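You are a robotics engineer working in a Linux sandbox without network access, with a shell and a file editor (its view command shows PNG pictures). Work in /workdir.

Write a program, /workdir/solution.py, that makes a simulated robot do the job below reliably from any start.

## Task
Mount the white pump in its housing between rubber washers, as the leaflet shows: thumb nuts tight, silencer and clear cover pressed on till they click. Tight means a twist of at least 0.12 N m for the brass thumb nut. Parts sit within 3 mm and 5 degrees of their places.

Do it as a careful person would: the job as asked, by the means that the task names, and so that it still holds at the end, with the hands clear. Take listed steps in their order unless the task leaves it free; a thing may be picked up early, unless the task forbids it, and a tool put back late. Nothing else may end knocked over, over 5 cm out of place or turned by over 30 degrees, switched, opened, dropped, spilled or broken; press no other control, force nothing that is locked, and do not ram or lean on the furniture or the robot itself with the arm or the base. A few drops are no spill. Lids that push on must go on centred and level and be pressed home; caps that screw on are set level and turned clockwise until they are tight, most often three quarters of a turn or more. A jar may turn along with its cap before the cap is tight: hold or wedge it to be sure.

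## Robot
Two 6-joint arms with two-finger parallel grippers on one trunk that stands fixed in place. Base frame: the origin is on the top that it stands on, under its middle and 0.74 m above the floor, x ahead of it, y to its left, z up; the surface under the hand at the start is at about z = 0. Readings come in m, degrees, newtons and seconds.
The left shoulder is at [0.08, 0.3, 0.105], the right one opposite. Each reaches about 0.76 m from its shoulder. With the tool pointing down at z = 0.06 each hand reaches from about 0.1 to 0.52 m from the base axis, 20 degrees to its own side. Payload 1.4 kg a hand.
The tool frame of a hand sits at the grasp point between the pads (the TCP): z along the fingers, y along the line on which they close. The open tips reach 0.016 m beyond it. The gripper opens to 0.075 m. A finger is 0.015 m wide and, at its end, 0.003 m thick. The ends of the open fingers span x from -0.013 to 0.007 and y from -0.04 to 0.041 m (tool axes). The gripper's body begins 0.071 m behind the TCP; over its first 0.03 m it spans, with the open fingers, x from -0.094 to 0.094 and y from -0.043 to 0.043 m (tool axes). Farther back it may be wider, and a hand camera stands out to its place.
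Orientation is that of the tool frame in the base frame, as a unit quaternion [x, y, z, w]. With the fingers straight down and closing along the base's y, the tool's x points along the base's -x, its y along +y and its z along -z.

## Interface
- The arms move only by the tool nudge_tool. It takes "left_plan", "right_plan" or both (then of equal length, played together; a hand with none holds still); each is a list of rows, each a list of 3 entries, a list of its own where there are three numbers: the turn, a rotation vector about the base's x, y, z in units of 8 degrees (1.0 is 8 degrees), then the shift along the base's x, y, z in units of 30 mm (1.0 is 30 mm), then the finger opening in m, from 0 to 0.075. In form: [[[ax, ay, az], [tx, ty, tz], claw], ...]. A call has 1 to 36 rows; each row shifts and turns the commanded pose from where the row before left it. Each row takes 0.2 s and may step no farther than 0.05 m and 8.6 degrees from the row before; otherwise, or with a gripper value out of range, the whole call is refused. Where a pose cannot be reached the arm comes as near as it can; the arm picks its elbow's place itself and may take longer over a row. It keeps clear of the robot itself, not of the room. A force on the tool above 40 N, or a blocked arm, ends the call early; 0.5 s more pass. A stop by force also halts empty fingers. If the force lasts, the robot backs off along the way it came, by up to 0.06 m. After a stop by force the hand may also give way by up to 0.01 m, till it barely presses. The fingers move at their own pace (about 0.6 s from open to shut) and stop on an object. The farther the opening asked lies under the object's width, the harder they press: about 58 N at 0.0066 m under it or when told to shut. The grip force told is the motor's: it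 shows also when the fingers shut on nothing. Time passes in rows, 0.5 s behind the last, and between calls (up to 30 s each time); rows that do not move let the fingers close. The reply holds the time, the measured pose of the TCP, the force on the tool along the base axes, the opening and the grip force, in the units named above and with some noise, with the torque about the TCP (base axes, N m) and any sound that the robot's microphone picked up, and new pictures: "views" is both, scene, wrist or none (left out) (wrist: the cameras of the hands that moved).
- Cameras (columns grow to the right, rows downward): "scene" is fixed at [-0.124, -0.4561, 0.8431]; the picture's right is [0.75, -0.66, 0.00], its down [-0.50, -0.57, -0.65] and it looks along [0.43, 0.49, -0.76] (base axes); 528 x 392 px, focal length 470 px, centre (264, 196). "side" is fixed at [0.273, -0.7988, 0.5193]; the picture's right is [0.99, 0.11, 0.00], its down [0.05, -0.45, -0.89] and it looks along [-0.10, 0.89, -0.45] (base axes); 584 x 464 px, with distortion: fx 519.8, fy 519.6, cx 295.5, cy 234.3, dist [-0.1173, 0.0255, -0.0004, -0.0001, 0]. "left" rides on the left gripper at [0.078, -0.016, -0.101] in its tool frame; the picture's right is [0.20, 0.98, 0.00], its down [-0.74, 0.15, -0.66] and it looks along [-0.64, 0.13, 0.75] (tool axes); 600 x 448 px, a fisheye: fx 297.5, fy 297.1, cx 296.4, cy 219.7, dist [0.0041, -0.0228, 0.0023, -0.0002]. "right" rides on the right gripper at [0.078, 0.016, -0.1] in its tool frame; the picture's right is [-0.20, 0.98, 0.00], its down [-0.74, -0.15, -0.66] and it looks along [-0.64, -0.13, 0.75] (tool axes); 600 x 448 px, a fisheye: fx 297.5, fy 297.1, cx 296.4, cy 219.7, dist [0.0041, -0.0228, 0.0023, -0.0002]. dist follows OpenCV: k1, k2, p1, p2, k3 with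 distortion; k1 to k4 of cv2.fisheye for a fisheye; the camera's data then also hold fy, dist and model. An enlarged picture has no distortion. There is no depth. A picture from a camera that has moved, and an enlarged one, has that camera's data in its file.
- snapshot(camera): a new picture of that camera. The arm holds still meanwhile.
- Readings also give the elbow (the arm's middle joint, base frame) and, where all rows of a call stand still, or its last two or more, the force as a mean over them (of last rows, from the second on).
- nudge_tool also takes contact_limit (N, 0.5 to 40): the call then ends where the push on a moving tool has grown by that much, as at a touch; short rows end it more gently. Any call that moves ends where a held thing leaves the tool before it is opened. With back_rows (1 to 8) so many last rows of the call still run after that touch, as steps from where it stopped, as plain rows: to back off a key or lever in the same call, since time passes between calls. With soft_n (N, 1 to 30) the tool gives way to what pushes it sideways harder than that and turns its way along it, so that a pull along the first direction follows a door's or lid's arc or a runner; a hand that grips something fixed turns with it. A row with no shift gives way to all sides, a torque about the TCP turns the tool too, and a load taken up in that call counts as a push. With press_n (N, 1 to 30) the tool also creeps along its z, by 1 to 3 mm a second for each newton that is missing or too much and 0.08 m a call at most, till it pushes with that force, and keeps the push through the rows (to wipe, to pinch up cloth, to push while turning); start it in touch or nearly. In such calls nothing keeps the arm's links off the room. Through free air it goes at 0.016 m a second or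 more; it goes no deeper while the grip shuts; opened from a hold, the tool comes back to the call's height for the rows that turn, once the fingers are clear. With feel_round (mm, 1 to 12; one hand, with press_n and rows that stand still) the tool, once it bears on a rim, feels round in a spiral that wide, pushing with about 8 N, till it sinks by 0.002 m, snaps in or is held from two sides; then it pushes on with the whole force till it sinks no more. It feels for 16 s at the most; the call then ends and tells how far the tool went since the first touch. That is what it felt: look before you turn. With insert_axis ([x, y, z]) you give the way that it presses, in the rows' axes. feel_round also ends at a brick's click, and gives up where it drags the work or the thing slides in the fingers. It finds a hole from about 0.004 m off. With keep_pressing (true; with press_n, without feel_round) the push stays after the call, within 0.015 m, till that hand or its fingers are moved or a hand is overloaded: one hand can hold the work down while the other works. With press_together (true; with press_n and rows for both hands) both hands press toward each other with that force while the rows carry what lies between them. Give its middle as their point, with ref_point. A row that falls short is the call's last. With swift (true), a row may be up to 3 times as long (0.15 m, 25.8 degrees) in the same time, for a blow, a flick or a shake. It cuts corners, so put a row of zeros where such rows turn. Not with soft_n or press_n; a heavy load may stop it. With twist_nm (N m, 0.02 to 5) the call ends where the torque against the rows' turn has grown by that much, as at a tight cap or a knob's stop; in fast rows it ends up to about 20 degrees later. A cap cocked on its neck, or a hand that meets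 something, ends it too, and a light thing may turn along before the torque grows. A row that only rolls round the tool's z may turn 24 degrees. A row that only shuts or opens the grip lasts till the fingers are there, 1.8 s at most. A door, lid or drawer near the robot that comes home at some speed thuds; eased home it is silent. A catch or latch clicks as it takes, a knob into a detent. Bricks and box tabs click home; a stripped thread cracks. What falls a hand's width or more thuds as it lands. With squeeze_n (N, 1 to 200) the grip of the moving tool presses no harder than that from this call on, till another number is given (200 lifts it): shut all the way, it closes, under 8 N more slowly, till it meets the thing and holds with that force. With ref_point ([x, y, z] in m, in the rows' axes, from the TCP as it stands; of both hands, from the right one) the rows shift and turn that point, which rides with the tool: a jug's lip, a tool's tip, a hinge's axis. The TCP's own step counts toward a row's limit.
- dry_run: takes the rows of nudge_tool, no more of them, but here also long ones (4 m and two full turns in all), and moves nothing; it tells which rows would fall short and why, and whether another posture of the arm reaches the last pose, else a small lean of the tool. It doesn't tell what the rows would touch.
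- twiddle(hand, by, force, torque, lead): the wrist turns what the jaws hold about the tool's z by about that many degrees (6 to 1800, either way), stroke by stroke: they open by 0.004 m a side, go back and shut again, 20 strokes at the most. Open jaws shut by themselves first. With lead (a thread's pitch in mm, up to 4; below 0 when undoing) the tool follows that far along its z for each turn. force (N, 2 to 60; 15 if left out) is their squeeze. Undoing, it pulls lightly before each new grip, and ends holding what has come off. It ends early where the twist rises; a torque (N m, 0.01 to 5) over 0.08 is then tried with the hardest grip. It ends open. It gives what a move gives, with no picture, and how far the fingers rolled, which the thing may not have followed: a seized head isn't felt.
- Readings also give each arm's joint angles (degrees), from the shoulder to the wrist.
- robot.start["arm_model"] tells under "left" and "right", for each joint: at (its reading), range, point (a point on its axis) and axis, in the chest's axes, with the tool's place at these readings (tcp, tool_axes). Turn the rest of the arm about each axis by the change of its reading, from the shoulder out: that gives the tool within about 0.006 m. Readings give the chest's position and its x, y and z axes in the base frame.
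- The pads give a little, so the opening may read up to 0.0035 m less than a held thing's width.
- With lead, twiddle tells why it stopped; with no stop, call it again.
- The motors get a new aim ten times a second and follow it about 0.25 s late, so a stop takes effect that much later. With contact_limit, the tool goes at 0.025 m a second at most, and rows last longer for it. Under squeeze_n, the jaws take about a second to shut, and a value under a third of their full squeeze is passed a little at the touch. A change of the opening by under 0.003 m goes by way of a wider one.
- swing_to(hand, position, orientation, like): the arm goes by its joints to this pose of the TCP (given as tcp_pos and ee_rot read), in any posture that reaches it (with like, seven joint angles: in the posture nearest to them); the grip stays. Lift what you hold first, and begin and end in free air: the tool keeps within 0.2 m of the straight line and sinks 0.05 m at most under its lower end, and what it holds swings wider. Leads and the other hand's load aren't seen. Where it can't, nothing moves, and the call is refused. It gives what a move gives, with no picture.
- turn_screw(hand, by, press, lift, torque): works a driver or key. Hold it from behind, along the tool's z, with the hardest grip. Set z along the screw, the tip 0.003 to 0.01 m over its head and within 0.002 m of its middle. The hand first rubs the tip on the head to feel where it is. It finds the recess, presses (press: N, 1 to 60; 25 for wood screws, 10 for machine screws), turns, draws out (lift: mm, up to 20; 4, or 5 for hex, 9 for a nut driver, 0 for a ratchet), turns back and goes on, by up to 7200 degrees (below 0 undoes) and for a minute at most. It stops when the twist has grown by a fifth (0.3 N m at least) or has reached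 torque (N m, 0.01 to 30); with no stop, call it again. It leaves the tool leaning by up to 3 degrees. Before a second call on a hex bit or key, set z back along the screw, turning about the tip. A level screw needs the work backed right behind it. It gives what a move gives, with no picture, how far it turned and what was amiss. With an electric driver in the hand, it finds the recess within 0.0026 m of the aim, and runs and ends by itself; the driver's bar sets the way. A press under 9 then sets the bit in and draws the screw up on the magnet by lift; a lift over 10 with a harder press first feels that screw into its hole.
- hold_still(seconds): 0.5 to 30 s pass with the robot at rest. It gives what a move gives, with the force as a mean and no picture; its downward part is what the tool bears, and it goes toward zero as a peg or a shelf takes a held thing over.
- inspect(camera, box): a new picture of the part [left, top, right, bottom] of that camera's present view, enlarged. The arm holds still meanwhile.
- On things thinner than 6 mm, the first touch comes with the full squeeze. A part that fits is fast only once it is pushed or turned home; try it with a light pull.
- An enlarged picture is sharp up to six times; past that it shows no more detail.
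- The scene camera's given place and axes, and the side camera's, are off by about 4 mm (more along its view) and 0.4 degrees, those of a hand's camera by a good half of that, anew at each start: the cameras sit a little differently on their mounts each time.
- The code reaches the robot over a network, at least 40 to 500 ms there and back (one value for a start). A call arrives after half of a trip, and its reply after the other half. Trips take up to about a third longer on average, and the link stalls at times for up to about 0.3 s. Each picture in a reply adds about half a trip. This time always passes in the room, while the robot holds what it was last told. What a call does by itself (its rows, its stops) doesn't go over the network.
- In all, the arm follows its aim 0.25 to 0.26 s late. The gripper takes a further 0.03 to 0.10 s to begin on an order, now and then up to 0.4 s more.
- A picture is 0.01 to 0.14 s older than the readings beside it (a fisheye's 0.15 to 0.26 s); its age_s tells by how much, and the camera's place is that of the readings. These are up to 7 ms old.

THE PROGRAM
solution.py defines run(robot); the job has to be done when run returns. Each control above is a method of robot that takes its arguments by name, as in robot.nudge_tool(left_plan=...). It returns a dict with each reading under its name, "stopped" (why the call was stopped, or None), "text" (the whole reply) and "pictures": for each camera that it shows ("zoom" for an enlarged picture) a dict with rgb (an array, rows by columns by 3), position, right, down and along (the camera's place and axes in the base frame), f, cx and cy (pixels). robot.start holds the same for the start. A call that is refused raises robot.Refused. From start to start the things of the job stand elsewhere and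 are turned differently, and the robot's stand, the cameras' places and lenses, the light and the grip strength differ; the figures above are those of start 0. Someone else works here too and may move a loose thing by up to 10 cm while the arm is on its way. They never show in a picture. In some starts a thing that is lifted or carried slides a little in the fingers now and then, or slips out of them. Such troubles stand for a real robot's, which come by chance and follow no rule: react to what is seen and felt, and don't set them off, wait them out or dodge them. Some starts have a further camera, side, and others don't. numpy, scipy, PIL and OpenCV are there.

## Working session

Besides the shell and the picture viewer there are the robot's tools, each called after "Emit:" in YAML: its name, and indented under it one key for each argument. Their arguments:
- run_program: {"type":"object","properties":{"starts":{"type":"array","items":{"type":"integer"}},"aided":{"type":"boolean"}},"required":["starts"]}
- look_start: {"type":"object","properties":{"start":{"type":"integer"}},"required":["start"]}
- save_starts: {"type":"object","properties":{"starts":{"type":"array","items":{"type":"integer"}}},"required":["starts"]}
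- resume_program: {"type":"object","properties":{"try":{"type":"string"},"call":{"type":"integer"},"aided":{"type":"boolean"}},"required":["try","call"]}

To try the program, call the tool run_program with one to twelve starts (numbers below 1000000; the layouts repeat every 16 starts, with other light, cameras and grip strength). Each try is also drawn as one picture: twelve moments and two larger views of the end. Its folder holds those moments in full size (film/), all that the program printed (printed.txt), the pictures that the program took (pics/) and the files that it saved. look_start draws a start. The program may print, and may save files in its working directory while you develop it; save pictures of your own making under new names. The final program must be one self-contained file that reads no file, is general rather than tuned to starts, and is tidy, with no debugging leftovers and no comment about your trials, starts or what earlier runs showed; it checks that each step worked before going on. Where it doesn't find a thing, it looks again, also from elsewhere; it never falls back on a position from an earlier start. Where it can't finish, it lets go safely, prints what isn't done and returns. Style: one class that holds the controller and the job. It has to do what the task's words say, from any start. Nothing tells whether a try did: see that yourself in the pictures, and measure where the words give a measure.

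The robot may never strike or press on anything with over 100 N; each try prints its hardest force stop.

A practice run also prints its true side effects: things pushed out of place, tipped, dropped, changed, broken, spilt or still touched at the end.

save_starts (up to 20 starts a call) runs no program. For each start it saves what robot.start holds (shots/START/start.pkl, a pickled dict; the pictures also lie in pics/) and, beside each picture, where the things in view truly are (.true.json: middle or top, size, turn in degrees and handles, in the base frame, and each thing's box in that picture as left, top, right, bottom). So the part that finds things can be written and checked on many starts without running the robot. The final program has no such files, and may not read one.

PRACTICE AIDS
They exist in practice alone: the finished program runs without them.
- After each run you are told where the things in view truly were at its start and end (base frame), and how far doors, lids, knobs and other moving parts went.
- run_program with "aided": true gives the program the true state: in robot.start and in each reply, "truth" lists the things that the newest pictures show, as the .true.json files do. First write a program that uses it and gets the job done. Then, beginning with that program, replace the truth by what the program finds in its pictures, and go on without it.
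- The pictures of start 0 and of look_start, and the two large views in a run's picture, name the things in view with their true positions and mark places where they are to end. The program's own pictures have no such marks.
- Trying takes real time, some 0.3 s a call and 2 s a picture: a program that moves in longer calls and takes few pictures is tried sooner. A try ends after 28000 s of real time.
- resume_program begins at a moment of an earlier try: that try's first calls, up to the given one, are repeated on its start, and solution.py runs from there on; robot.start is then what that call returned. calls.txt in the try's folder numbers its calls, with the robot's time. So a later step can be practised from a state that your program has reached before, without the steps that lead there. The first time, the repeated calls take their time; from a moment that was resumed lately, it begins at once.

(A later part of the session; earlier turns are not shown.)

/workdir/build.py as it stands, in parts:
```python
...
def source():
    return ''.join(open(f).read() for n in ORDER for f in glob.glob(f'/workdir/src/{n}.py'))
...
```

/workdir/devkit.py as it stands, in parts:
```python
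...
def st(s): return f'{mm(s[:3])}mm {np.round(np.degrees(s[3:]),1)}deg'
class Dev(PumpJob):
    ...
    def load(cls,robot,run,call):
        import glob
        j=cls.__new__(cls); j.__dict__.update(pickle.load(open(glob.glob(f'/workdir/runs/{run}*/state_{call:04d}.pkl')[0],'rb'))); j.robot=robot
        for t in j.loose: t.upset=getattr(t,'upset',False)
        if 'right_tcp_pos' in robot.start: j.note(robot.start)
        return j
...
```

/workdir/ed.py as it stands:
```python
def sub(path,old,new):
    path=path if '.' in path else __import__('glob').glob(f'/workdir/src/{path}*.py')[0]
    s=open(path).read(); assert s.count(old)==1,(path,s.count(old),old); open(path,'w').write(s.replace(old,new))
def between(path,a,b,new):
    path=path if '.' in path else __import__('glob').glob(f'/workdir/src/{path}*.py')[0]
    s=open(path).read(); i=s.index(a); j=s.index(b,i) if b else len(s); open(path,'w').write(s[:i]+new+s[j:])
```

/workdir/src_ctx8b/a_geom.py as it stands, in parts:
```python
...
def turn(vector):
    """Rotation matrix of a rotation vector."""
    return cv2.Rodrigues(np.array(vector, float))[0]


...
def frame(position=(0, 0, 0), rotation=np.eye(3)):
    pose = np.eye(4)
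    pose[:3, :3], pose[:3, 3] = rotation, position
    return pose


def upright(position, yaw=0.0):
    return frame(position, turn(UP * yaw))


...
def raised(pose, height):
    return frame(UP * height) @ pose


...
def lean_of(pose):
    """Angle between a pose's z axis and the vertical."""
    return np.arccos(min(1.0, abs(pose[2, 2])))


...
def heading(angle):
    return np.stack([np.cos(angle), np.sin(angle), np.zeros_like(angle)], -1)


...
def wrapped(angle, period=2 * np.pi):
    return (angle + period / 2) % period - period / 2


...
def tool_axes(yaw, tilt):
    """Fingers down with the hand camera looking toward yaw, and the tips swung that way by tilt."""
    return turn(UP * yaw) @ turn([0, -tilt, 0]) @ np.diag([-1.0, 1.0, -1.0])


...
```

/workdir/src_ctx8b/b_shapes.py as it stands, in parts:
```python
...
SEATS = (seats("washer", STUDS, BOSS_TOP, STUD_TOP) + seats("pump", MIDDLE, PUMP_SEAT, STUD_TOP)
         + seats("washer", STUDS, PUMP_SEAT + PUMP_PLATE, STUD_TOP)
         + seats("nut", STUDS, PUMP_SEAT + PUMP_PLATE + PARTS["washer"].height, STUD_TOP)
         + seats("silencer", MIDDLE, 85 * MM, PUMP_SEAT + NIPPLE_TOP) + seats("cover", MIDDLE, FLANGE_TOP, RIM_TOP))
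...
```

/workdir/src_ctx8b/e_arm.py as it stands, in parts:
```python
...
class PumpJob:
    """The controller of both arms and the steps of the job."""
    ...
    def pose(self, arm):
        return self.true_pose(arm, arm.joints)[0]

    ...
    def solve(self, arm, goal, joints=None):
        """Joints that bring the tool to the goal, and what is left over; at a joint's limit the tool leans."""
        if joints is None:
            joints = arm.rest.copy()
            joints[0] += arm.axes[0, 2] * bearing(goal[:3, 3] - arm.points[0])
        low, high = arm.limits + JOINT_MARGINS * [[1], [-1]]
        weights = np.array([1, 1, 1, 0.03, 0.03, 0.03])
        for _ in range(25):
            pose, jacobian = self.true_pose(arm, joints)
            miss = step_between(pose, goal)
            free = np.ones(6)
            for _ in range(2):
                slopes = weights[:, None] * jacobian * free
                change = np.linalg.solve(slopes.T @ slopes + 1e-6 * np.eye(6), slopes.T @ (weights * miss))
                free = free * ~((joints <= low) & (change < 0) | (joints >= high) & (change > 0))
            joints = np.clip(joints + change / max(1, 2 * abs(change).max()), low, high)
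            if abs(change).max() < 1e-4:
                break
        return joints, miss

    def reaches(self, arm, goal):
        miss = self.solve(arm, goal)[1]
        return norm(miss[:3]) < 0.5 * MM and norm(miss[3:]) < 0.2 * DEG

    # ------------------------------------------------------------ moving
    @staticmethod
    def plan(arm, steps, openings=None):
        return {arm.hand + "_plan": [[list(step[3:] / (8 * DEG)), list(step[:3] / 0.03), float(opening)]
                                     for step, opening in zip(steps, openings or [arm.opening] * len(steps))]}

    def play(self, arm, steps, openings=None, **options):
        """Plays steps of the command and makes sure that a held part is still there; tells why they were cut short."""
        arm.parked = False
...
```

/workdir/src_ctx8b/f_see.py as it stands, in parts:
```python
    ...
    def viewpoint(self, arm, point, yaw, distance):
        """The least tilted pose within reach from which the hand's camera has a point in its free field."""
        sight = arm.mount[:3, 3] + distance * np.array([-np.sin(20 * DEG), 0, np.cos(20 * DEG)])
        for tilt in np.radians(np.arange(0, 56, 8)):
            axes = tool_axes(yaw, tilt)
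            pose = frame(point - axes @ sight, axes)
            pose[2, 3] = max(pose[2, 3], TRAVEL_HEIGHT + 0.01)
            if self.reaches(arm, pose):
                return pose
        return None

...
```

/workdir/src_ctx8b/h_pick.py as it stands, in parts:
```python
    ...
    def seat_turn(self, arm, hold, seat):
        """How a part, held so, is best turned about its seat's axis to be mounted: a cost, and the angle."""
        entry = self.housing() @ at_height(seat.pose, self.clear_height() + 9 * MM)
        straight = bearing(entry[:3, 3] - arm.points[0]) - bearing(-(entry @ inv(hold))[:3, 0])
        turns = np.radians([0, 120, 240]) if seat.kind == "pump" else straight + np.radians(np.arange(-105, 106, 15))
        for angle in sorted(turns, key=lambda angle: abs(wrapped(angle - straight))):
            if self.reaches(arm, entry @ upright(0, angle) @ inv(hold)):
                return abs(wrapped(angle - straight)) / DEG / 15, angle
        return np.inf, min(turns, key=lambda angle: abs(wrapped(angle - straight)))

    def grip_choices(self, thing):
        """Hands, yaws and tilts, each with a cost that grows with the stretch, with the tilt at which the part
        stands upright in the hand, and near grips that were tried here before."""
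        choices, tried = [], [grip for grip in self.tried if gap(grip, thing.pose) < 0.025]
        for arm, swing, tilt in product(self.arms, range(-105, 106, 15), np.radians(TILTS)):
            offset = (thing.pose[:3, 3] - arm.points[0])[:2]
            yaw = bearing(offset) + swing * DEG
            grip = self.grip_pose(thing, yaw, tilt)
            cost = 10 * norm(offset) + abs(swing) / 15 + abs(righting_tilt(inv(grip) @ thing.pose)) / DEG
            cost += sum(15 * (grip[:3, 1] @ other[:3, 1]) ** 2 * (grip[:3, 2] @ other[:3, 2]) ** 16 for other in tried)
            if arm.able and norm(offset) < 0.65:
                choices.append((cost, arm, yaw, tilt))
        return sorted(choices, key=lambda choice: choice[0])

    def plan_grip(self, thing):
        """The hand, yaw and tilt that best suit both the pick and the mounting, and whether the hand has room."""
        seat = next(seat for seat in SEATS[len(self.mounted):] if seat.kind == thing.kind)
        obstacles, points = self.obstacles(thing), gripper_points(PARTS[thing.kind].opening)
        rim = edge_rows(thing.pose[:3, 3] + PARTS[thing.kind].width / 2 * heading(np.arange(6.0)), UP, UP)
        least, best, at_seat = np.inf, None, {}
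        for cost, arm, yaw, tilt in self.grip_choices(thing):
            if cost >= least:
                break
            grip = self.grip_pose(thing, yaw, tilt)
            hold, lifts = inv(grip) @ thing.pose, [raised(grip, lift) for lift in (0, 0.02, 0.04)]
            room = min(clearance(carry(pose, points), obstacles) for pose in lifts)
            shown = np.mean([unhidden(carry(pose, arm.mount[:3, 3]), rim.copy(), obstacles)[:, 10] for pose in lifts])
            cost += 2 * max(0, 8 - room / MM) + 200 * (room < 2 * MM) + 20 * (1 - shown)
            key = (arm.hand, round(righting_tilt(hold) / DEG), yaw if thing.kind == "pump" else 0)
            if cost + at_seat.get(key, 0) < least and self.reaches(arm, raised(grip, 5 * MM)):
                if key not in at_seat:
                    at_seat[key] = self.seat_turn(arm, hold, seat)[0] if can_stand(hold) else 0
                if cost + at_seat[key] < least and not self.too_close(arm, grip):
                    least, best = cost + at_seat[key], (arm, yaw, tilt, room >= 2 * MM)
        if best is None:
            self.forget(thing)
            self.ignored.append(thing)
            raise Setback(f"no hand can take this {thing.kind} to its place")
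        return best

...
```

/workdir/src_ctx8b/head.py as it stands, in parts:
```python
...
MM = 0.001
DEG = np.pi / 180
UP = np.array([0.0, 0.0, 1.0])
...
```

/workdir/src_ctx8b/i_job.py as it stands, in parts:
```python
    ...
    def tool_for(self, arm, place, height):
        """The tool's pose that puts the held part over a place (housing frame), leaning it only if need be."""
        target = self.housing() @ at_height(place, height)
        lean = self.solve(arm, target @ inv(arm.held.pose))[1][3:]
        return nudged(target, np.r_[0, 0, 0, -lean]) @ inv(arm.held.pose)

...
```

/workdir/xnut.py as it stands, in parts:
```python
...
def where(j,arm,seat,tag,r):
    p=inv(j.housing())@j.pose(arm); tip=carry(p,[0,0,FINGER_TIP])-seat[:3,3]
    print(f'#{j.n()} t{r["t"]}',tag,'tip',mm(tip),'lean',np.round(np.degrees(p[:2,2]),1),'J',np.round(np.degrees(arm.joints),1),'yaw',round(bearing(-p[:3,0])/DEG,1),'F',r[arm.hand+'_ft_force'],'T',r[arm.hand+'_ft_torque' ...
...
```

View /workdir/tmp/m.png

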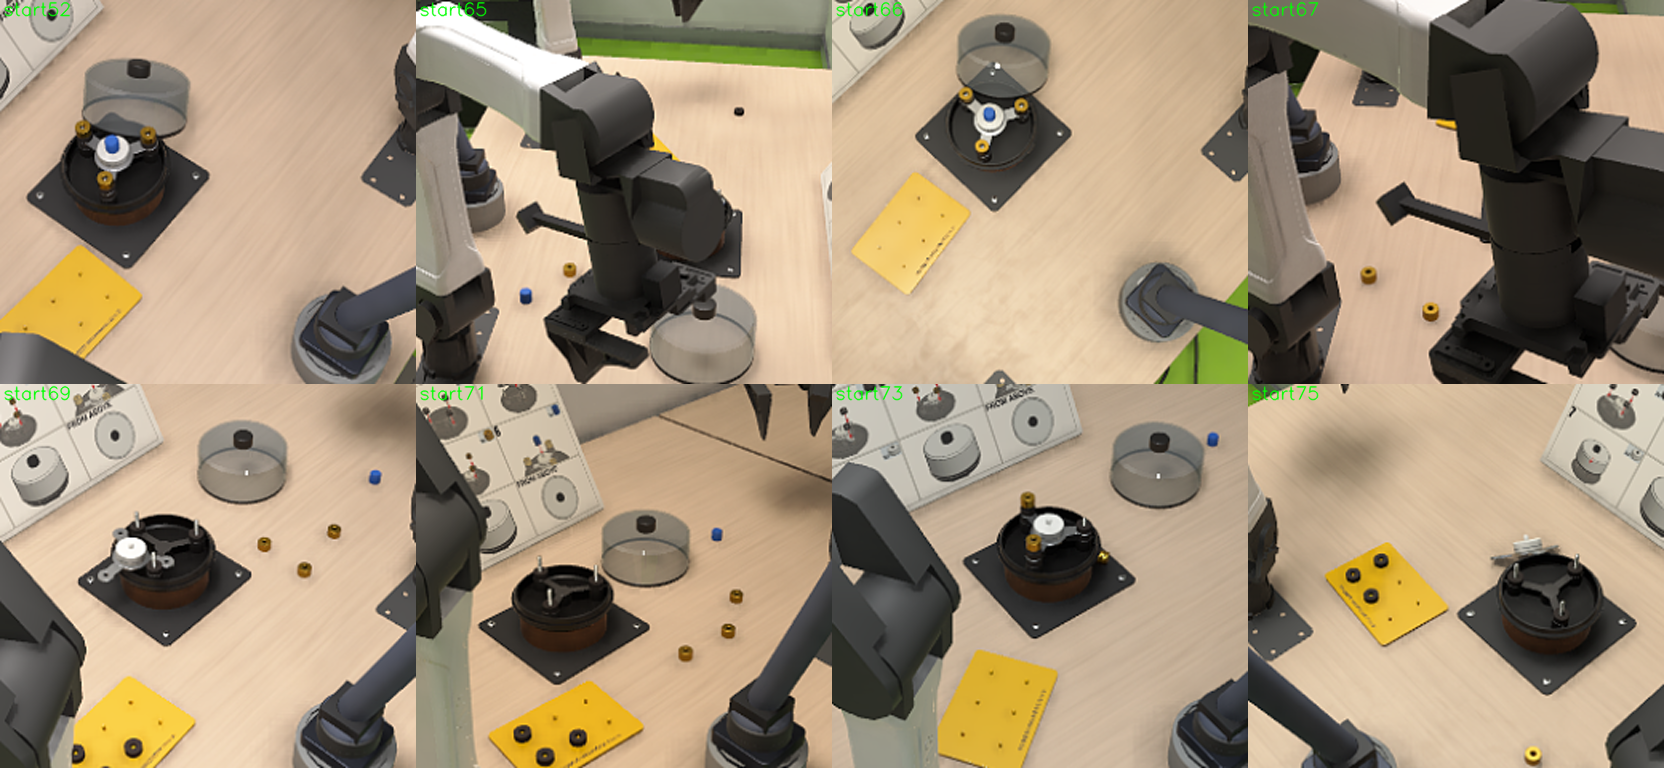

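```bash
cd /workdir && awk '/== 7 /,0' runs/031_start65/log.txt | head -70 | cut -c1-210; grep "GRIP pump\|SEEN pump\|MEAS pump" runs/031_start65/log.txt
```

```text
#166 STATE == 7 mount a washer t=310 real=456
#167 GRIP washer [245.3 224.8   4.9]  left yaw -22 tilt 0 dry runs 1 
#169   washer_s 0.76/1.00 x3 warm 0.31 1.00 L39 at [243.9 229.    9.9] moved [-1.5  4.2  0.5]mm [0.4 0.4 0. ]deg
#170 settle x1 [-0.6 -0.3 -0.7]mm [-0.1  0.3  0.2]deg
#171   washer_s 0.69/1.00 x3 warm 0.30 1.00 L38 at [243.7 229.2   9.6] moved [-0.2  0.2 -0.3]mm [0.2 0.2 0. ]deg
#172 settle x1 [-0.4  0.7 -0. ]mm [ 0.  -0.3  0.1]deg
#175   washer 0.68/0.76 warm 0.29 1.00 L33 at [243.8 230.   37.7] moved [-0.3  0.1  0. ]mm [ 0.1 -0.2 -0. ]deg
#175   washer_s 0.68/0.76 x3 warm 0.29 1.00 L33 at [243.8 230.   37.7] moved [-0.3  0.1  0. ]mm [ 0.1 -0.2 -0. ]deg
#175 HELD w 0.0177 [ 0.1  0.  17.4]mm [ -0.3   0.8 -22.1]deg
#177 housing left 0.80/0.75 [0.  0.7 0. ]mm [-0.1 -0.1  0.1]deg 
#177   washer 0.69/0.71 warm 0.29 1.00 L30 at [367.2  -4.7 113.5] moved [ 0.1  0.1 -0. ]mm [-0.  0.  0.]deg
#177   washer_s 0.70/0.72 x3 warm 0.29 1.00 L30 at [369.   -4.7 111.9] moved [ 1.9  0.1 -1.6]mm [ 0.1 -0.7 -0. ]deg
#180 settle x3 [-7.4  6.4 -3.9]mm [ 4.6 -9.5 13. ]deg
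#181 housing left 0.79/0.66 [ 0.4 -0.2 -0.4]mm [0.1 0.1 0.1]deg 
#181   washer 0.66/0.71 warm 0.28 1.00 L28 at [367.5  -6.1  93.6] moved [ 0.  0. -0.]mm [0. 0. 0.]deg
#181   washer_s 0.66/0.72 x2 warm 0.28 1.00 L28 at [369.5  -5.9  92. ] moved [ 2.   0.2 -1.6]mm [ 0.1 -0.5 -0.1]deg
#184 settle x3 [-0.  -0.1 -0.3]mm [-2.8 -2.3 -0.3]deg
#185 housing left 0.80/0.69 [-0.3  0.1  0.2]mm [-0.  -0.1 -0.1]deg 
#185   washer 0.69/0.71 warm 0.28 1.00 L26 at [373.2 -15.   97.4] moved [ 0. -0. -0.]mm [0. 0. 0.]deg
#185   washer_s 0.69/0.71 warm 0.28 1.00 L26 at [373.7 -15.2  96.8] moved [ 0.5 -0.3 -0.6]mm [-0.   0.2  0. ]deg
#188 settle x3 [-0.3  0.4  0.5]mm [-2.9 -2.5 -0.1]deg
#189 housing left 0.81/0.68 [0.3 0.2 0. ]mm [-0.   0.   0.1]deg 
#189   washer 0.70/0.71 warm 0.29 1.00 L29 at [373.4 -14.3  98. ] moved [ 0. -0. -0.]mm [0. 0. 0.]deg
#189   washer_s 0.70/0.71 warm 0.29 1.00 L29 at [373.9 -14.6  97.4] moved [ 0.6 -0.3 -0.7]mm [-0.1  0.1  0. ]deg
#192 settle x3 [-7.2  7.5 -0.6]mm [ 4.8 -9.2 13.2]deg
#193 housing left 0.81/0.68 [ 0.1 -0.   0. ]mm [0.1 0.1 0. ]deg 
#193   washer 0.65/0.72 warm 0.27 1.00 L28 at [367.6  -5.1  96.7] moved [ 0.1  0.  -0. ]mm [0. 0. 0.]deg
#193   washer_s 0.64/0.73 x2 warm 0.27 1.00 L28 at [369.4  -5.   95.2] moved [ 2.   0.2 -1.5]mm [ 0.  -0.9 -0.2]deg
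#196 settle x3 [-7.4  7.5 -2.3]mm [ 4.8 -9.  13.6]deg
#197 housing left 0.80/0.66 [-0.3 -0.3 -0.5]mm [ 0.  -0.  -0.1]deg 
#197   washer 0.66/0.71 warm 0.29 1.00 L28 at [367.1  -5.7  94.9] moved [ 0.  0. -0.]mm [0. 0. 0.]deg
#197   washer_s 0.67/0.72 x3 warm 0.29 1.00 L28 at [369.3  -5.5  93. ] moved [ 2.3  0.2 -1.9]mm [ 0.2 -1.  -0.1]deg
#200 settle x3 [-6.5  5.9  4.6]mm [ 3.7 -8.9 13.3]deg
#201 housing left 0.80/0.69 [-0.  -0.2  0.5]mm [-0.1  0.  -0. ]deg 
#201   washer 0.66/0.72 warm 0.30 1.00 L25 at [368.   -7.  102.6] moved [ 0.  0. -0.]mm [0. 0. 0.]deg
#201   washer_s 0.67/0.73 x3 warm 0.29 1.00 L25 at [370.1  -7.  100.8] moved [ 2.3  0.1 -1.9]mm [ 0.1 -1.1 -0.1]deg
#204 settle x3 [-7.5  7.6 -2.5]mm [ 4.5 -8.4 12.9]deg
mount a washer: the washer does not get over its place
#206 housing left 0.80/0.75 [-0.4  0.2  0. ]mm [-0. -0. -0.]deg 
#206   washer 0.67/0.72 warm 0.29 1.00 L31 at [365.8  -6.  114.1] moved [ 0.  0. -0.]mm [0. 0. 0.]deg
#206   washer_s 0.68/0.72 x3 warm 0.28 1.00 L31 at [367.5  -6.  112.6] moved [ 1.7  0.  -1.5]mm [ 0.2 -0.7 -0. ]deg
#209 settle x3 [ 0.2 -0.2 -0.2]mm [-2.7 -2.4 -0.3]deg
#210 housing left 0.80/0.68 [0.3 0.1 0.1]mm [-0.  -0.1  0. ]deg 
#210   washer 0.69/0.71 warm 0.29 1.00 L28 at [374.3 -14.8  97.2] moved [ 0.  0. -0.]mm [0. 0. 0.]deg
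#210   washer_s 0.70/0.71 warm 0.29 1.00 L28 at [374.9 -15.1  96.4] moved [ 0.7 -0.3 -0.8]mm [-0.2  0.1 -0. ]deg
#213 settle x3 [ 0.7 -0.  -0.1]mm [-2.9 -2.4 -0.4]deg
#214 housing left 0.81/0.68 [0.1 0.2 0. ]mm [ 0. -0.  0.]deg 
#214   washer 0.69/0.71 warm 0.29 1.00 L30 at [374.3 -14.6  96.2] moved [-0.  -0.1 -0. ]mm [0. 0. 0.]deg
#214   washer_s 0.68/0.72 x3 warm 0.28 1.00 L30 at [376.2 -15.1  94.3] moved [ 2.  -0.6 -2. ]mm [-0.  -1.1 -0. ]deg
#217 settle x3 [0.1 0.6 1.8]mm [-2.8 -2.7 -0.3]deg
#218 housing left 0.81/0.69 [0.1 0.1 0. ]mm [-0. -0. -0.]deg 
#218   washer 0.68/0.72 warm 0.28 1.00 L30 at [373.9 -14.4  98.9] moved [ 0. -0. -0.]mm [0. 0. 0.]deg
#218   washer_s 0.69/0.71 x3 warm 0.29 1.00 L30 at [373.7 -14.6  98.9] moved [-0.2 -0.3 -0.1]mm [-0.6  0.8  0.1]deg
#221 settle x3 [ 0.6 -0.5  1.5]mm [-2.9 -2.5  0. ]deg
#222 housing left 0.81/0.69 [-0.4 -0.5 -0.1]mm [-0. -0. -0.]deg 
#222   washer 0.69/0.72 warm 0.28 1.00 L31 at [374.1 -15.5  98.5] moved [ 0.   0.1 -0. ]mm [-0.  0.  0.]deg
#222   washer_s 0.70/0.73 x3 warm 0.29 1.00 L31 at [375.8 -16.   96.7] moved [ 1.8 -0.5 -1.8]mm [-0. -1. -0.]deg
#225 settle x3 [-0.5  0.5 -1.8]mm [-2.5 -2.3 -0.2]deg
#226 housing left 0.79/0.69 [ 0.4  0.2 -0.1]mm [-0.  0.  0.]deg 
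#226   washer 0.70/0.71 warm 0.30 1.00 L28 at [373.3 -14.1  95.3] moved [ 0. -0. -0.]mm [0. 0. 0.]deg
#226   washer_s 0.69/0.71 x3 warm 0.28 1.00 L28 at [375.  -14.6  93.4] moved [ 1.9 -0.6 -1.9]mm [-0. -1. -0.]deg
#226 LINED x21 [ 0.7 -0.2 -1.6]mm [-2.4 -7.5 11.2]deg
#227 SINK to 78.9: z 88.7 [-2.1  4.6 18.5]mm [  5.2 -16.8  23.8]deg strain [ 5.1 -2.9 -9. ] F [-0.5, 1.6, 0.3] w 0.0177 
#228 STIR z 88.0
#229 SINK to 81.9: z 86.9 [-4.2  4.9 16.7]mm [ 0.3 -7.4 10.9]deg strain [ 10.   -8.3 -13.9] F [-0.3, -2.3, 5.0] w 0.0177 
#232 housing left 0.75/0.68 [-0.1 -0.6 -0.3]mm [ 0.2  0.1 -0.3]deg 
#232   washer 0.66/0.71 warm 0.28 1.00 L29 at [364.5  -2.6 100. ] moved [0. 0. 0.]mm [-0. -0. -0.]deg
#232   washer_s 0.66/0.73 x3 warm 0.28 1.00 L29 at [366.9  -2.6  98.4] moved [ 2.6  0.  -1.6]mm [-0.1 -1.9 -0.2]deg
#235 settle x3 [-7.8  6.9 -2.4]mm [ 3.8 -7.7 13.6]deg
#236 housing left 0.79/0.68 [ 0.  -0.3 -0. ]mm [ 0.2 -0.1 -0. ]deg 
#107 GRIP pump [384.3 261.4   1.7]  left yaw -7 tilt 4 dry runs 0 
#119 MEAS pump True [383.7  71.   16.7] [-0.01  0.1   1.  ] TRUTH [385.  68.  15.] tilt 7 yaw -64.0
#119 GRIP pump [383.8  69.8   4.8]  left yaw 10 tilt 0 dry runs 0 
#121 MEAS pump True [382.   70.4  14.7] [-0.    0.11  0.99] TRUTH [385.  68.  15.] tilt 7 yaw -64.0
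#123 MEAS pump True [382.2  70.2  14.4] [-0.    0.11  0.99] TRUTH [385.  68.  15.] tilt 7 yaw -64.0
#131 MEAS pump False [  72. -224.   12.] [0. 0. 1.] TRUTH [329. 219.  14.] tilt 4 yaw -97.0
#134 MEAS pump True [324.3 227.5  15.1] [0.04 0.05 1.  ] TRUTH [329. 219.  14.] tilt 4 yaw -97.0
#134 GRIP pump [323.8 226.9   3.1]  left yaw -16 tilt 0 dry runs 0 
#136 MEAS pump True [322.5 227.9  13.7] [0.05 0.05 1.  ] TRUTH [329. 219.  14.] tilt 4 yaw -97.0
#138 MEAS pump True [322.2 227.2  13.8] [0.05 0.05 1.  ] TRUTH [329. 219.  14.] tilt 4 yaw -97.0
#166 SEEN pump 1.7 []
```

```bash
cd /workdir && cat rp.py; python - <<'EOF'
import pickle,numpy as np
L=pickle.load(open('runs/031_start65/log.pkl','rb'))
print(L[0][2]['arm_model']['left']['range'])
for i in list(range(175,196))+[227,229]:
    r=L[i][2]
    if 'left_joint angles' in r: print(i,L[i][0],r['left_joint angles'],r['left_tcp_pos'],[x for x in r['text'].split('\n') if 'reach' in x or 'joint' in x and 'angles' not in x][:1])
s=pickle.load(open('runs/031_start65/state_0166.pkl','rb')) if False else None
EOF
grep -n "at its end" runs/031_start65/log.txt | cut -c1-220 | head
```

```text
"""rp.py RUN [stop] [own]: replays a run's log through the run's own solution.py (or the current one if 'cur')"""
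import sys,glob,os
def load_run(run,cur=False):
    d=glob.glob(f'/workdir/runs/{run}*')[0]; ns={'__name__':'sol'}
    exec(compile(open('/workdir/solution.py' if cur else d+'/solution.py').read(),'solution.py','exec'),ns); ns['Dev'].out='/workdir/tmp'
    return d,ns
def replay(d,ns,stop=None):
    try: ns['run'](ns['Replay'](d+'/log.pkl',stop))
    except ns['EndOfLog'] as e: print('end of log',e)
if __name__=='__main__':
    d,ns=load_run(sys.argv[1],'cur' in sys.argv); replay(d,ns,int(sys.argv[2]) if len(sys.argv)>2 and sys.argv[2].isdigit() else None)
[[-148.0, 173.0], [-88.0, 118.0], [0.0, 0.0], [2.0, 175.0], [-88.0, 88.0], [2.0, 178.0], [-118.0, 118.0]]
176 nudge_tool [47.8, 42.9, 0.0, 43.8, 86.9, 100.9, 31.7] [0.3555, -0.013, 0.128] ["left joints allow a turn about the tool's z of: [20.0, -80.0]"]
178 nudge_tool [50.9, 45.6, 0.0, 43.9, 87.1, 108.0, 32.7] [0.3542, -0.0157, 0.1105] ["left joints allow a turn about the tool's z of: [150.0, -80.0]"]
179 nudge_tool [50.7, 45.7, 0.0, 43.5, 87.2, 108.0, 32.7] [0.3553, -0.0158, 0.1108] ["left joints allow a turn about the tool's z of: [150.0, -80.0]"]
180 nudge_tool [50.7, 45.3, 0.0, 45.0, 86.1, 108.1, 32.7] [0.3555, -0.0153, 0.1082] ["left joints allow a turn about the tool's z of: [150.0, -80.0]"]
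182 nudge_tool [47.4, 44.9, 0.0, 44.4, 83.4, 96.3, 16.3] [0.3618, -0.0196, 0.111] ["left joints allow a turn about the tool's z of: [140.0, -100.0]"]
183 nudge_tool [47.1, 44.9, 0.0, 44.0, 83.3, 95.2, 15.7] [0.3621, -0.0209, 0.1122] ["left joints allow a turn about the tool's z of: [140.0, -100.0]"]
184 nudge_tool [47.2, 44.9, 0.0, 44.0, 83.3, 95.3, 15.7] [0.3622, -0.0211, 0.1127] ["left joints allow a turn about the tool's z of: [140.0, -100.0]"]
186 nudge_tool [47.4, 44.6, 0.0, 44.3, 83.2, 95.6, 16.7] [0.361, -0.0216, 0.1134] ["left joints allow a turn about the tool's z of: [140.0, -100.0]"]
187 nudge_tool [47.4, 44.6, 0.0, 44.4, 83.1, 95.8, 16.7] [0.361, -0.0216, 0.1133] ["left joints allow a turn about the tool's z of: [140.0, -100.0]"]
188 nudge_tool [47.4, 44.6, 0.0, 44.4, 83.1, 95.8, 16.7] [0.3613, -0.0215, 0.1132] ["left joints allow a turn about the tool's z of: [140.0, -100.0]"]
190 nudge_tool [50.4, 45.4, 0.0, 43.3, 87.3, 107.2, 31.8] [0.3556, -0.0153, 0.1145] ["left joints allow a turn about the tool's z of: [10.0, -80.0]"]
191 nudge_tool [50.4, 45.6, 0.0, 43.6, 87.2, 107.2, 32.2] [0.355, -0.0145, 0.1117] ["left joints allow a turn about the tool's z of: [150.0, -80.0]"]
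192 nudge_tool [50.3, 45.6, 0.0, 43.7, 87.2, 107.2, 32.1] [0.3553, -0.0142, 0.1116] ["left joints allow a turn about the tool's z of: [150.0, -80.0]"]
194 nudge_tool [50.1, 45.5, 0.0, 43.8, 86.8, 106.5, 32.1] [0.3557, -0.0155, 0.1108] ["left joints allow a turn about the tool's z of: [150.0, -80.0]"]
195 nudge_tool [49.9, 45.3, 0.0, 44.3, 86.6, 106.5, 32.0] [0.3565, -0.014, 0.1101] ["left joints allow a turn about the tool's z of: [150.0, -80.0]"]
227 nudge_tool [50.9, 45.7, 0.0, 44.3, 85.5, 107.8, 31.9] [0.3569, -0.0197, 0.1078] ["left joints allow a turn about the tool's z of: [150.0, -80.0]"]
229 nudge_tool [47.5, 45.6, 0.0, 44.2, 84.8, 96.4, 16.2] [0.3577, -0.0156, 0.1071] ["left joints allow a turn about the tool's z of: [140.0, -100.0]"]
470:  #463 TEXT left hand out of reach, approached as far as the arm can: row 8 (row 8: joint 4 at its end (1 is at the shoulder); short by 0.003 m and 4.0 degrees)
```

```bash
cd /workdir && cat > tmp/e3.py <<'EOF'
from ed import *
between('e_','            free = np.ones(6)\n','            joints = np.clip(joints + change','''            slopes, free = weights[:, None] * jacobian, np.ones(6, bool)
            normal, pull = slopes.T @ slopes, slopes.T @ (weights * miss)
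            for _ in range(4):
                change = np.linalg.solve(normal * np.outer(free, free) + 1e-6 * np.eye(6), pull * free)
                urge = np.where(free, change, pull - normal @ change)
                free, before = ~((joints <= low) & (urge < 0) | (joints >= high) & (urge > 0)), free
                if (free == before).all():
                    break
''')
between('e_','    def reaches(self','    # ------------------------------------------------------------ moving','''    def shortfall(self, arm, goal):
        """How far a pose is out of reach; it is within reach where this is less than 1."""
        miss = self.solve(arm, goal)[1]
        return max(norm(miss[:3]) / (0.5 * MM), norm(miss[3:]) / (0.2 * DEG))

''')
sub('f_','if self.reaches(arm, pose):','if self.shortfall(arm, pose) < 1:')
sub('h_','and self.reaches(arm, raised(grip, 5 * MM)):','and self.shortfall(arm, raised(grip, 5 * MM)) < 1:')
between('h_','        for angle in sorted(turns','    def grip_choices','''        shortfalls = {}
        for angle in sorted(turns, key=lambda angle: abs(wrapped(angle - straight))):
            shortfalls[angle] = self.shortfall(arm, entry @ upright(0, angle) @ inv(hold))
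            if shortfalls[angle] < 1:
                return abs(wrapped(angle - straight)) / DEG / 15, angle
        return np.inf, min(shortfalls, key=shortfalls.get)

''')
EOF
PYTHONPATH=. python tmp/e3.py && grep -n "reaches(" src/*.py x1[45].py devjob.py; cat > t26.py <<'EOF'
import sys,pickle,numpy as np,time,glob
sys.path.insert(0,'/workdir'); import build
def mk(src):
    ns={'__name__':'x'}; exec(src+open('devkit.py').read()+open('devjob.py').read(),ns); return ns
new=mk(build.source()); old=mk(''.join(open(f'src_ctx8b/{n}.py').read() for n in build.ORDER))
class R: start={}; log=[0]
np.set_printoptions(precision=1,suppress=True,linewidth=170)
for name,ns in (('old',old),('new',new)):
    j=ns['Job'].load(R,'031_start65',166); arm=j.arms[1]; globals().update({k:v for k,v in ns.items() if k[0]!='_'})
    hold=frame([0.0001,0,.0174],turn(np.radians([-.3,.8,-22.1]))@np.diag([-1.,1,-1])); arm.held=SimpleNamespace(kind='washer',pose=hold)
    seat=SEATS[4]; t=time.time(); c,a=PumpJob.seat_turn(j,arm,hold,seat); print(name,c,a/DEG,time.time()-t)
    for ang in (a, old['PumpJob'].seat_turn(old['Job'].load(R,'031_start65',166),arm,hold,seat)[1]):
      place=seat.pose@upright(0,ang)
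      for h in (.103,.0924,.079):
        g=j.tool_for(arm,place,h); q,m=j.solve(arm,g); q2,m2=j.solve(arm,g,np.radians([47.8,42.9,43.8,86.9,100.9,31.7]))
        print(round(ang/DEG),h,np.degrees(q),st(m),'|',np.degrees(q2),st(m2),'lean',round(lean_of(g@hold)/DEG,1))
    rng=np.random.default_rng(0); t=time.time(); out=[]
    for i in range(300):
        r,b=rng.uniform(.15,.55),rng.uniform(-1.4,1.4); g=frame(arm.points[0]*[1,1,0]+r*heading(b)+UP*rng.uniform(0,.17),tool_axes(b+rng.uniform(-1.8,1.8),rng.uniform(-.3,.4)))
        m=j.solve(arm,g)[1]; out.append(norm(m*[1,1,1,.03,.03,.03]))
    ns['out']=np.array(out); print(time.time()-t)
d=new['out']-old['out']; print((d<-1e-5).sum(),(d>1e-5).sum(),d.min(),d.max())
EOF
python t26.py
```

```text
old inf -23.77456183668085 0.0664973258972168
-24 0.103 [ 48.7  43.7  44.   86.8 103.2  31.5] [ 7.5 -7.2  0.5]mm [ -3.6   7.1 -14.1]deg | [ 48.7  43.7  44.   86.8 103.2  31.5] [ 7.5 -7.2  0.5]mm [ -3.6   7.1 -14.1]deg lean 5.6
-24 0.0924 [ 49.9  45.3  44.   86.8 106.2  31.6] [ 7.3 -7.   0.3]mm [ -4.4   8.8 -13.2]deg | [ 49.9  45.3  44.   86.8 106.2  31.6] [ 7.3 -7.   0.3]mm [ -4.4   8.8 -13.2]deg lean 5.9
-24 0.079 [ 51.1  47.3  44.   86.8 109.4  32.6] [ 7.  -6.8 -0. ]mm [ -5.1  10.6 -12.5]deg | [ 51.1  47.3  44.   86.8 109.4  32.6] [ 7.  -6.8 -0. ]mm [ -5.1  10.6 -12.5]deg lean 7.1
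-24 0.103 [ 48.7  43.7  44.   86.8 103.2  31.5] [ 7.5 -7.2  0.5]mm [ -3.6   7.1 -14.1]deg | [ 48.7  43.7  44.   86.8 103.2  31.5] [ 7.5 -7.2  0.5]mm [ -3.6   7.1 -14.1]deg lean 5.6
-24 0.0924 [ 49.9  45.3  44.   86.8 106.2  31.6] [ 7.3 -7.   0.3]mm [ -4.4   8.8 -13.2]deg | [ 49.9  45.3  44.   86.8 106.2  31.6] [ 7.3 -7.   0.3]mm [ -4.4   8.8 -13.2]deg lean 5.9
-24 0.079 [ 51.1  47.3  44.   86.8 109.4  32.6] [ 7.  -6.8 -0. ]mm [ -5.1  10.6 -12.5]deg | [ 51.1  47.3  44.   86.8 109.4  32.6] [ 7.  -6.8 -0. ]mm [ -5.1  10.6 -12.5]deg lean 7.1
0.8508579730987549
new inf 81.22543816331915 0.037671804428100586
81 0.103 [ 40.9  37.4  55.1  86.8  91.2 104. ] [ 0.  0. -0.]mm [0. 0. 0.]deg | [ 40.9  37.4  55.1  86.8  91.2 104. ] [ 0.  0. -0.]mm [0. 0. 0.]deg lean 0.6
81 0.0924 [ 41.   37.6  57.1  85.1  91.2 104. ] [ 0.  0. -0.]mm [0. 0. 0.]deg | [ 41.   37.6  57.1  85.1  91.2 104. ] [-0. -0.  0.]mm [0. 0. 0.]deg lean 0.0
81 0.079 [ 41.   37.1  61.   81.7  91.2 104. ] [ 0.  0. -0.]mm [0. 0. 0.]deg | [ 41.   37.1  61.   81.7  91.2 104. ] [-0.  0. -0.]mm [0. 0. 0.]deg lean 0.0
-24 0.103 [46.1 42.7 45.4 82.3 90.   4.3] [ 0. -0.  0.]mm [0. 0. 0.]deg | [46.1 42.7 45.4 82.3 90.   4.3] [ 0. -0.  0.]mm [0. 0. 0.]deg lean 8.4
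-24 0.0924 [46.1 44.2 45.2 82.4 90.1  4.3] [ 0. -0.  0.]mm [0. 0. 0.]deg | [46.1 44.2 45.2 82.4 90.1  4.3] [ 0. -0.  0.]mm [0. 0. 0.]deg lean 6.9
-24 0.079 [46.1 46.2 44.9 82.5 90.1  4.3] [ 0. -0.  0.]mm [0. 0. 0.]deg | [46.1 46.2 44.9 82.5 90.1  4.3] [ 0. -0.  0.]mm [0. 0. 0.]deg lean 5.2
0.7392315864562988
34 0 -0.04459770523599016 6.052147577886857e-08
```

```bash
cd /workdir; python - <<'EOF'
import pickle,numpy as np,glob,cv2
ims=[]
for s,name in ((52,'clear pump cover'),(66,'clear pump cover'),(67,'white pump'),(69,'white pump'),(71,'white pump'),(75,'white pump'),(73,'brass thumb nut')):
    L=pickle.load(open(f'runs/031_start{s}/log.pkl','rb')); last=None; best=None
    d=max(i for i,l in enumerate(L) if l[0]=='nudge_tool' and not isinstance(l[2],str) and any(r[2]==0 for k,v in l[1].items() if k.endswith('plan') for r in v))
    for i in range(d,len(L)):
        r=L[i][2]
        if isinstance(r,str) or L[i][0]!='snapshot': continue
        T=r.get('truth'); T=T.get('things') if isinstance(T,dict) else T
        for t in T or []:
            if t['name']==name and (s!=73 or t['centre'][2]<.05):
                last=t; p=list(r['pictures'].values())[0]; c=np.array(t['centre'])-p['position']; q=np.array([c@p['right'],c@p['down'],c@p['along']]); a=np.arctan2(np.hypot(*q[:2]),q[2]); u=q[:2]/np.hypot(*q[:2])*a*p['f']+[p['cx'],p['cy']]
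                sc=np.linalg.norm(c)+(u[1]>230)+abs(u[0]-300)/1000
                if best is None or sc<best[0]: best=(sc,i,u,p)
    print(s,d,last,best and best[:3])
    if best:
        im=cv2.imdecode(best[3]['rgb'],1)[:,:,::-1]; im=cv2.getRectSubPix(np.ascontiguousarray(im),(260,260),tuple(map(float,best[2]))); ims.append(cv2.resize(im,(400,400),interpolation=cv2.INTER_CUBIC))
while len(ims)%4: ims.append(ims[0]*0)
cv2.imwrite('tmp/m.png',np.vstack([np.hstack(ims[:4]),np.hstack(ims[4:])]))
EOF
```

```text
52 560 {'name': 'clear pump cover', 'centre': [0.36, -0.11, 0.064], 'size': [0.127, 0.127, 0.072], 'yaw': -88.0, 'tilt': 32, 'foot_top_z': [-0.009, 0.138]} (np.float64(0.26126413942454463), 588, array([284.52542504, 201.37366844]))
66 703 {'name': 'clear pump cover', 'centre': [0.378, -0.104, 0.064], 'size': [0.127, 0.127, 0.072], 'yaw': -85.0, 'tilt': 32, 'foot_top_z': [-0.011, 0.139]} (np.float64(0.2411931607308075), 792, array([334.63421031,   8.5436899 ]))
67 150 {'name': 'white pump', 'centre': [0.388, 0.013, 0.02], 'size': [0.093, 0.084, 0.024], 'yaw': -116.0, 'tilt': 151, 'foot_top_z': [-0.02, 0.06]} (np.float64(0.309897265011861), 160, array([325.3117067 , 168.36950823]))
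69 144 {'name': 'white pump', 'centre': [0.334, -0.02, 0.07], 'size': [0.093, 0.084, 0.024], 'yaw': 3.0, 'tilt': 4, 'foot_top_z': [0.054, 0.086]} (np.float64(0.24545471945677688), 159, array([255.52363759,  25.36850358]))
71 130 {'name': 'white pump', 'centre': [0.366, 0.158, 0.008], 'size': [0.093, 0.084, 0.024], 'yaw': 144.0, 'tilt': 156, 'foot_top_z': [-0.025, 0.041]} (np.float64(0.2860448840538602), 222, array([307.60190964, 124.01503096]))
75 160 {'name': 'white pump', 'centre': [0.38, 0.116, 0.027], 'size': [0.093, 0.084, 0.024], 'yaw': -77.0, 'tilt': 47, 'foot_top_z': [-0.026, 0.079]} (np.float64(0.2678856566004085), 259, array([ 287.88961586, -131.30403302]))
73 348 {'name': 'brass thumb nut', 'centre': [0.289, -0.084, 0.012], 'size': [0.018, 0.018, 0.012], 'yaw': 125.0, 'tilt': 90, 'foot_top_z': [0.001, 0.024]} (np.float64(0.26619935380593085), 354, array([307.53221248,  72.08425883]))
```

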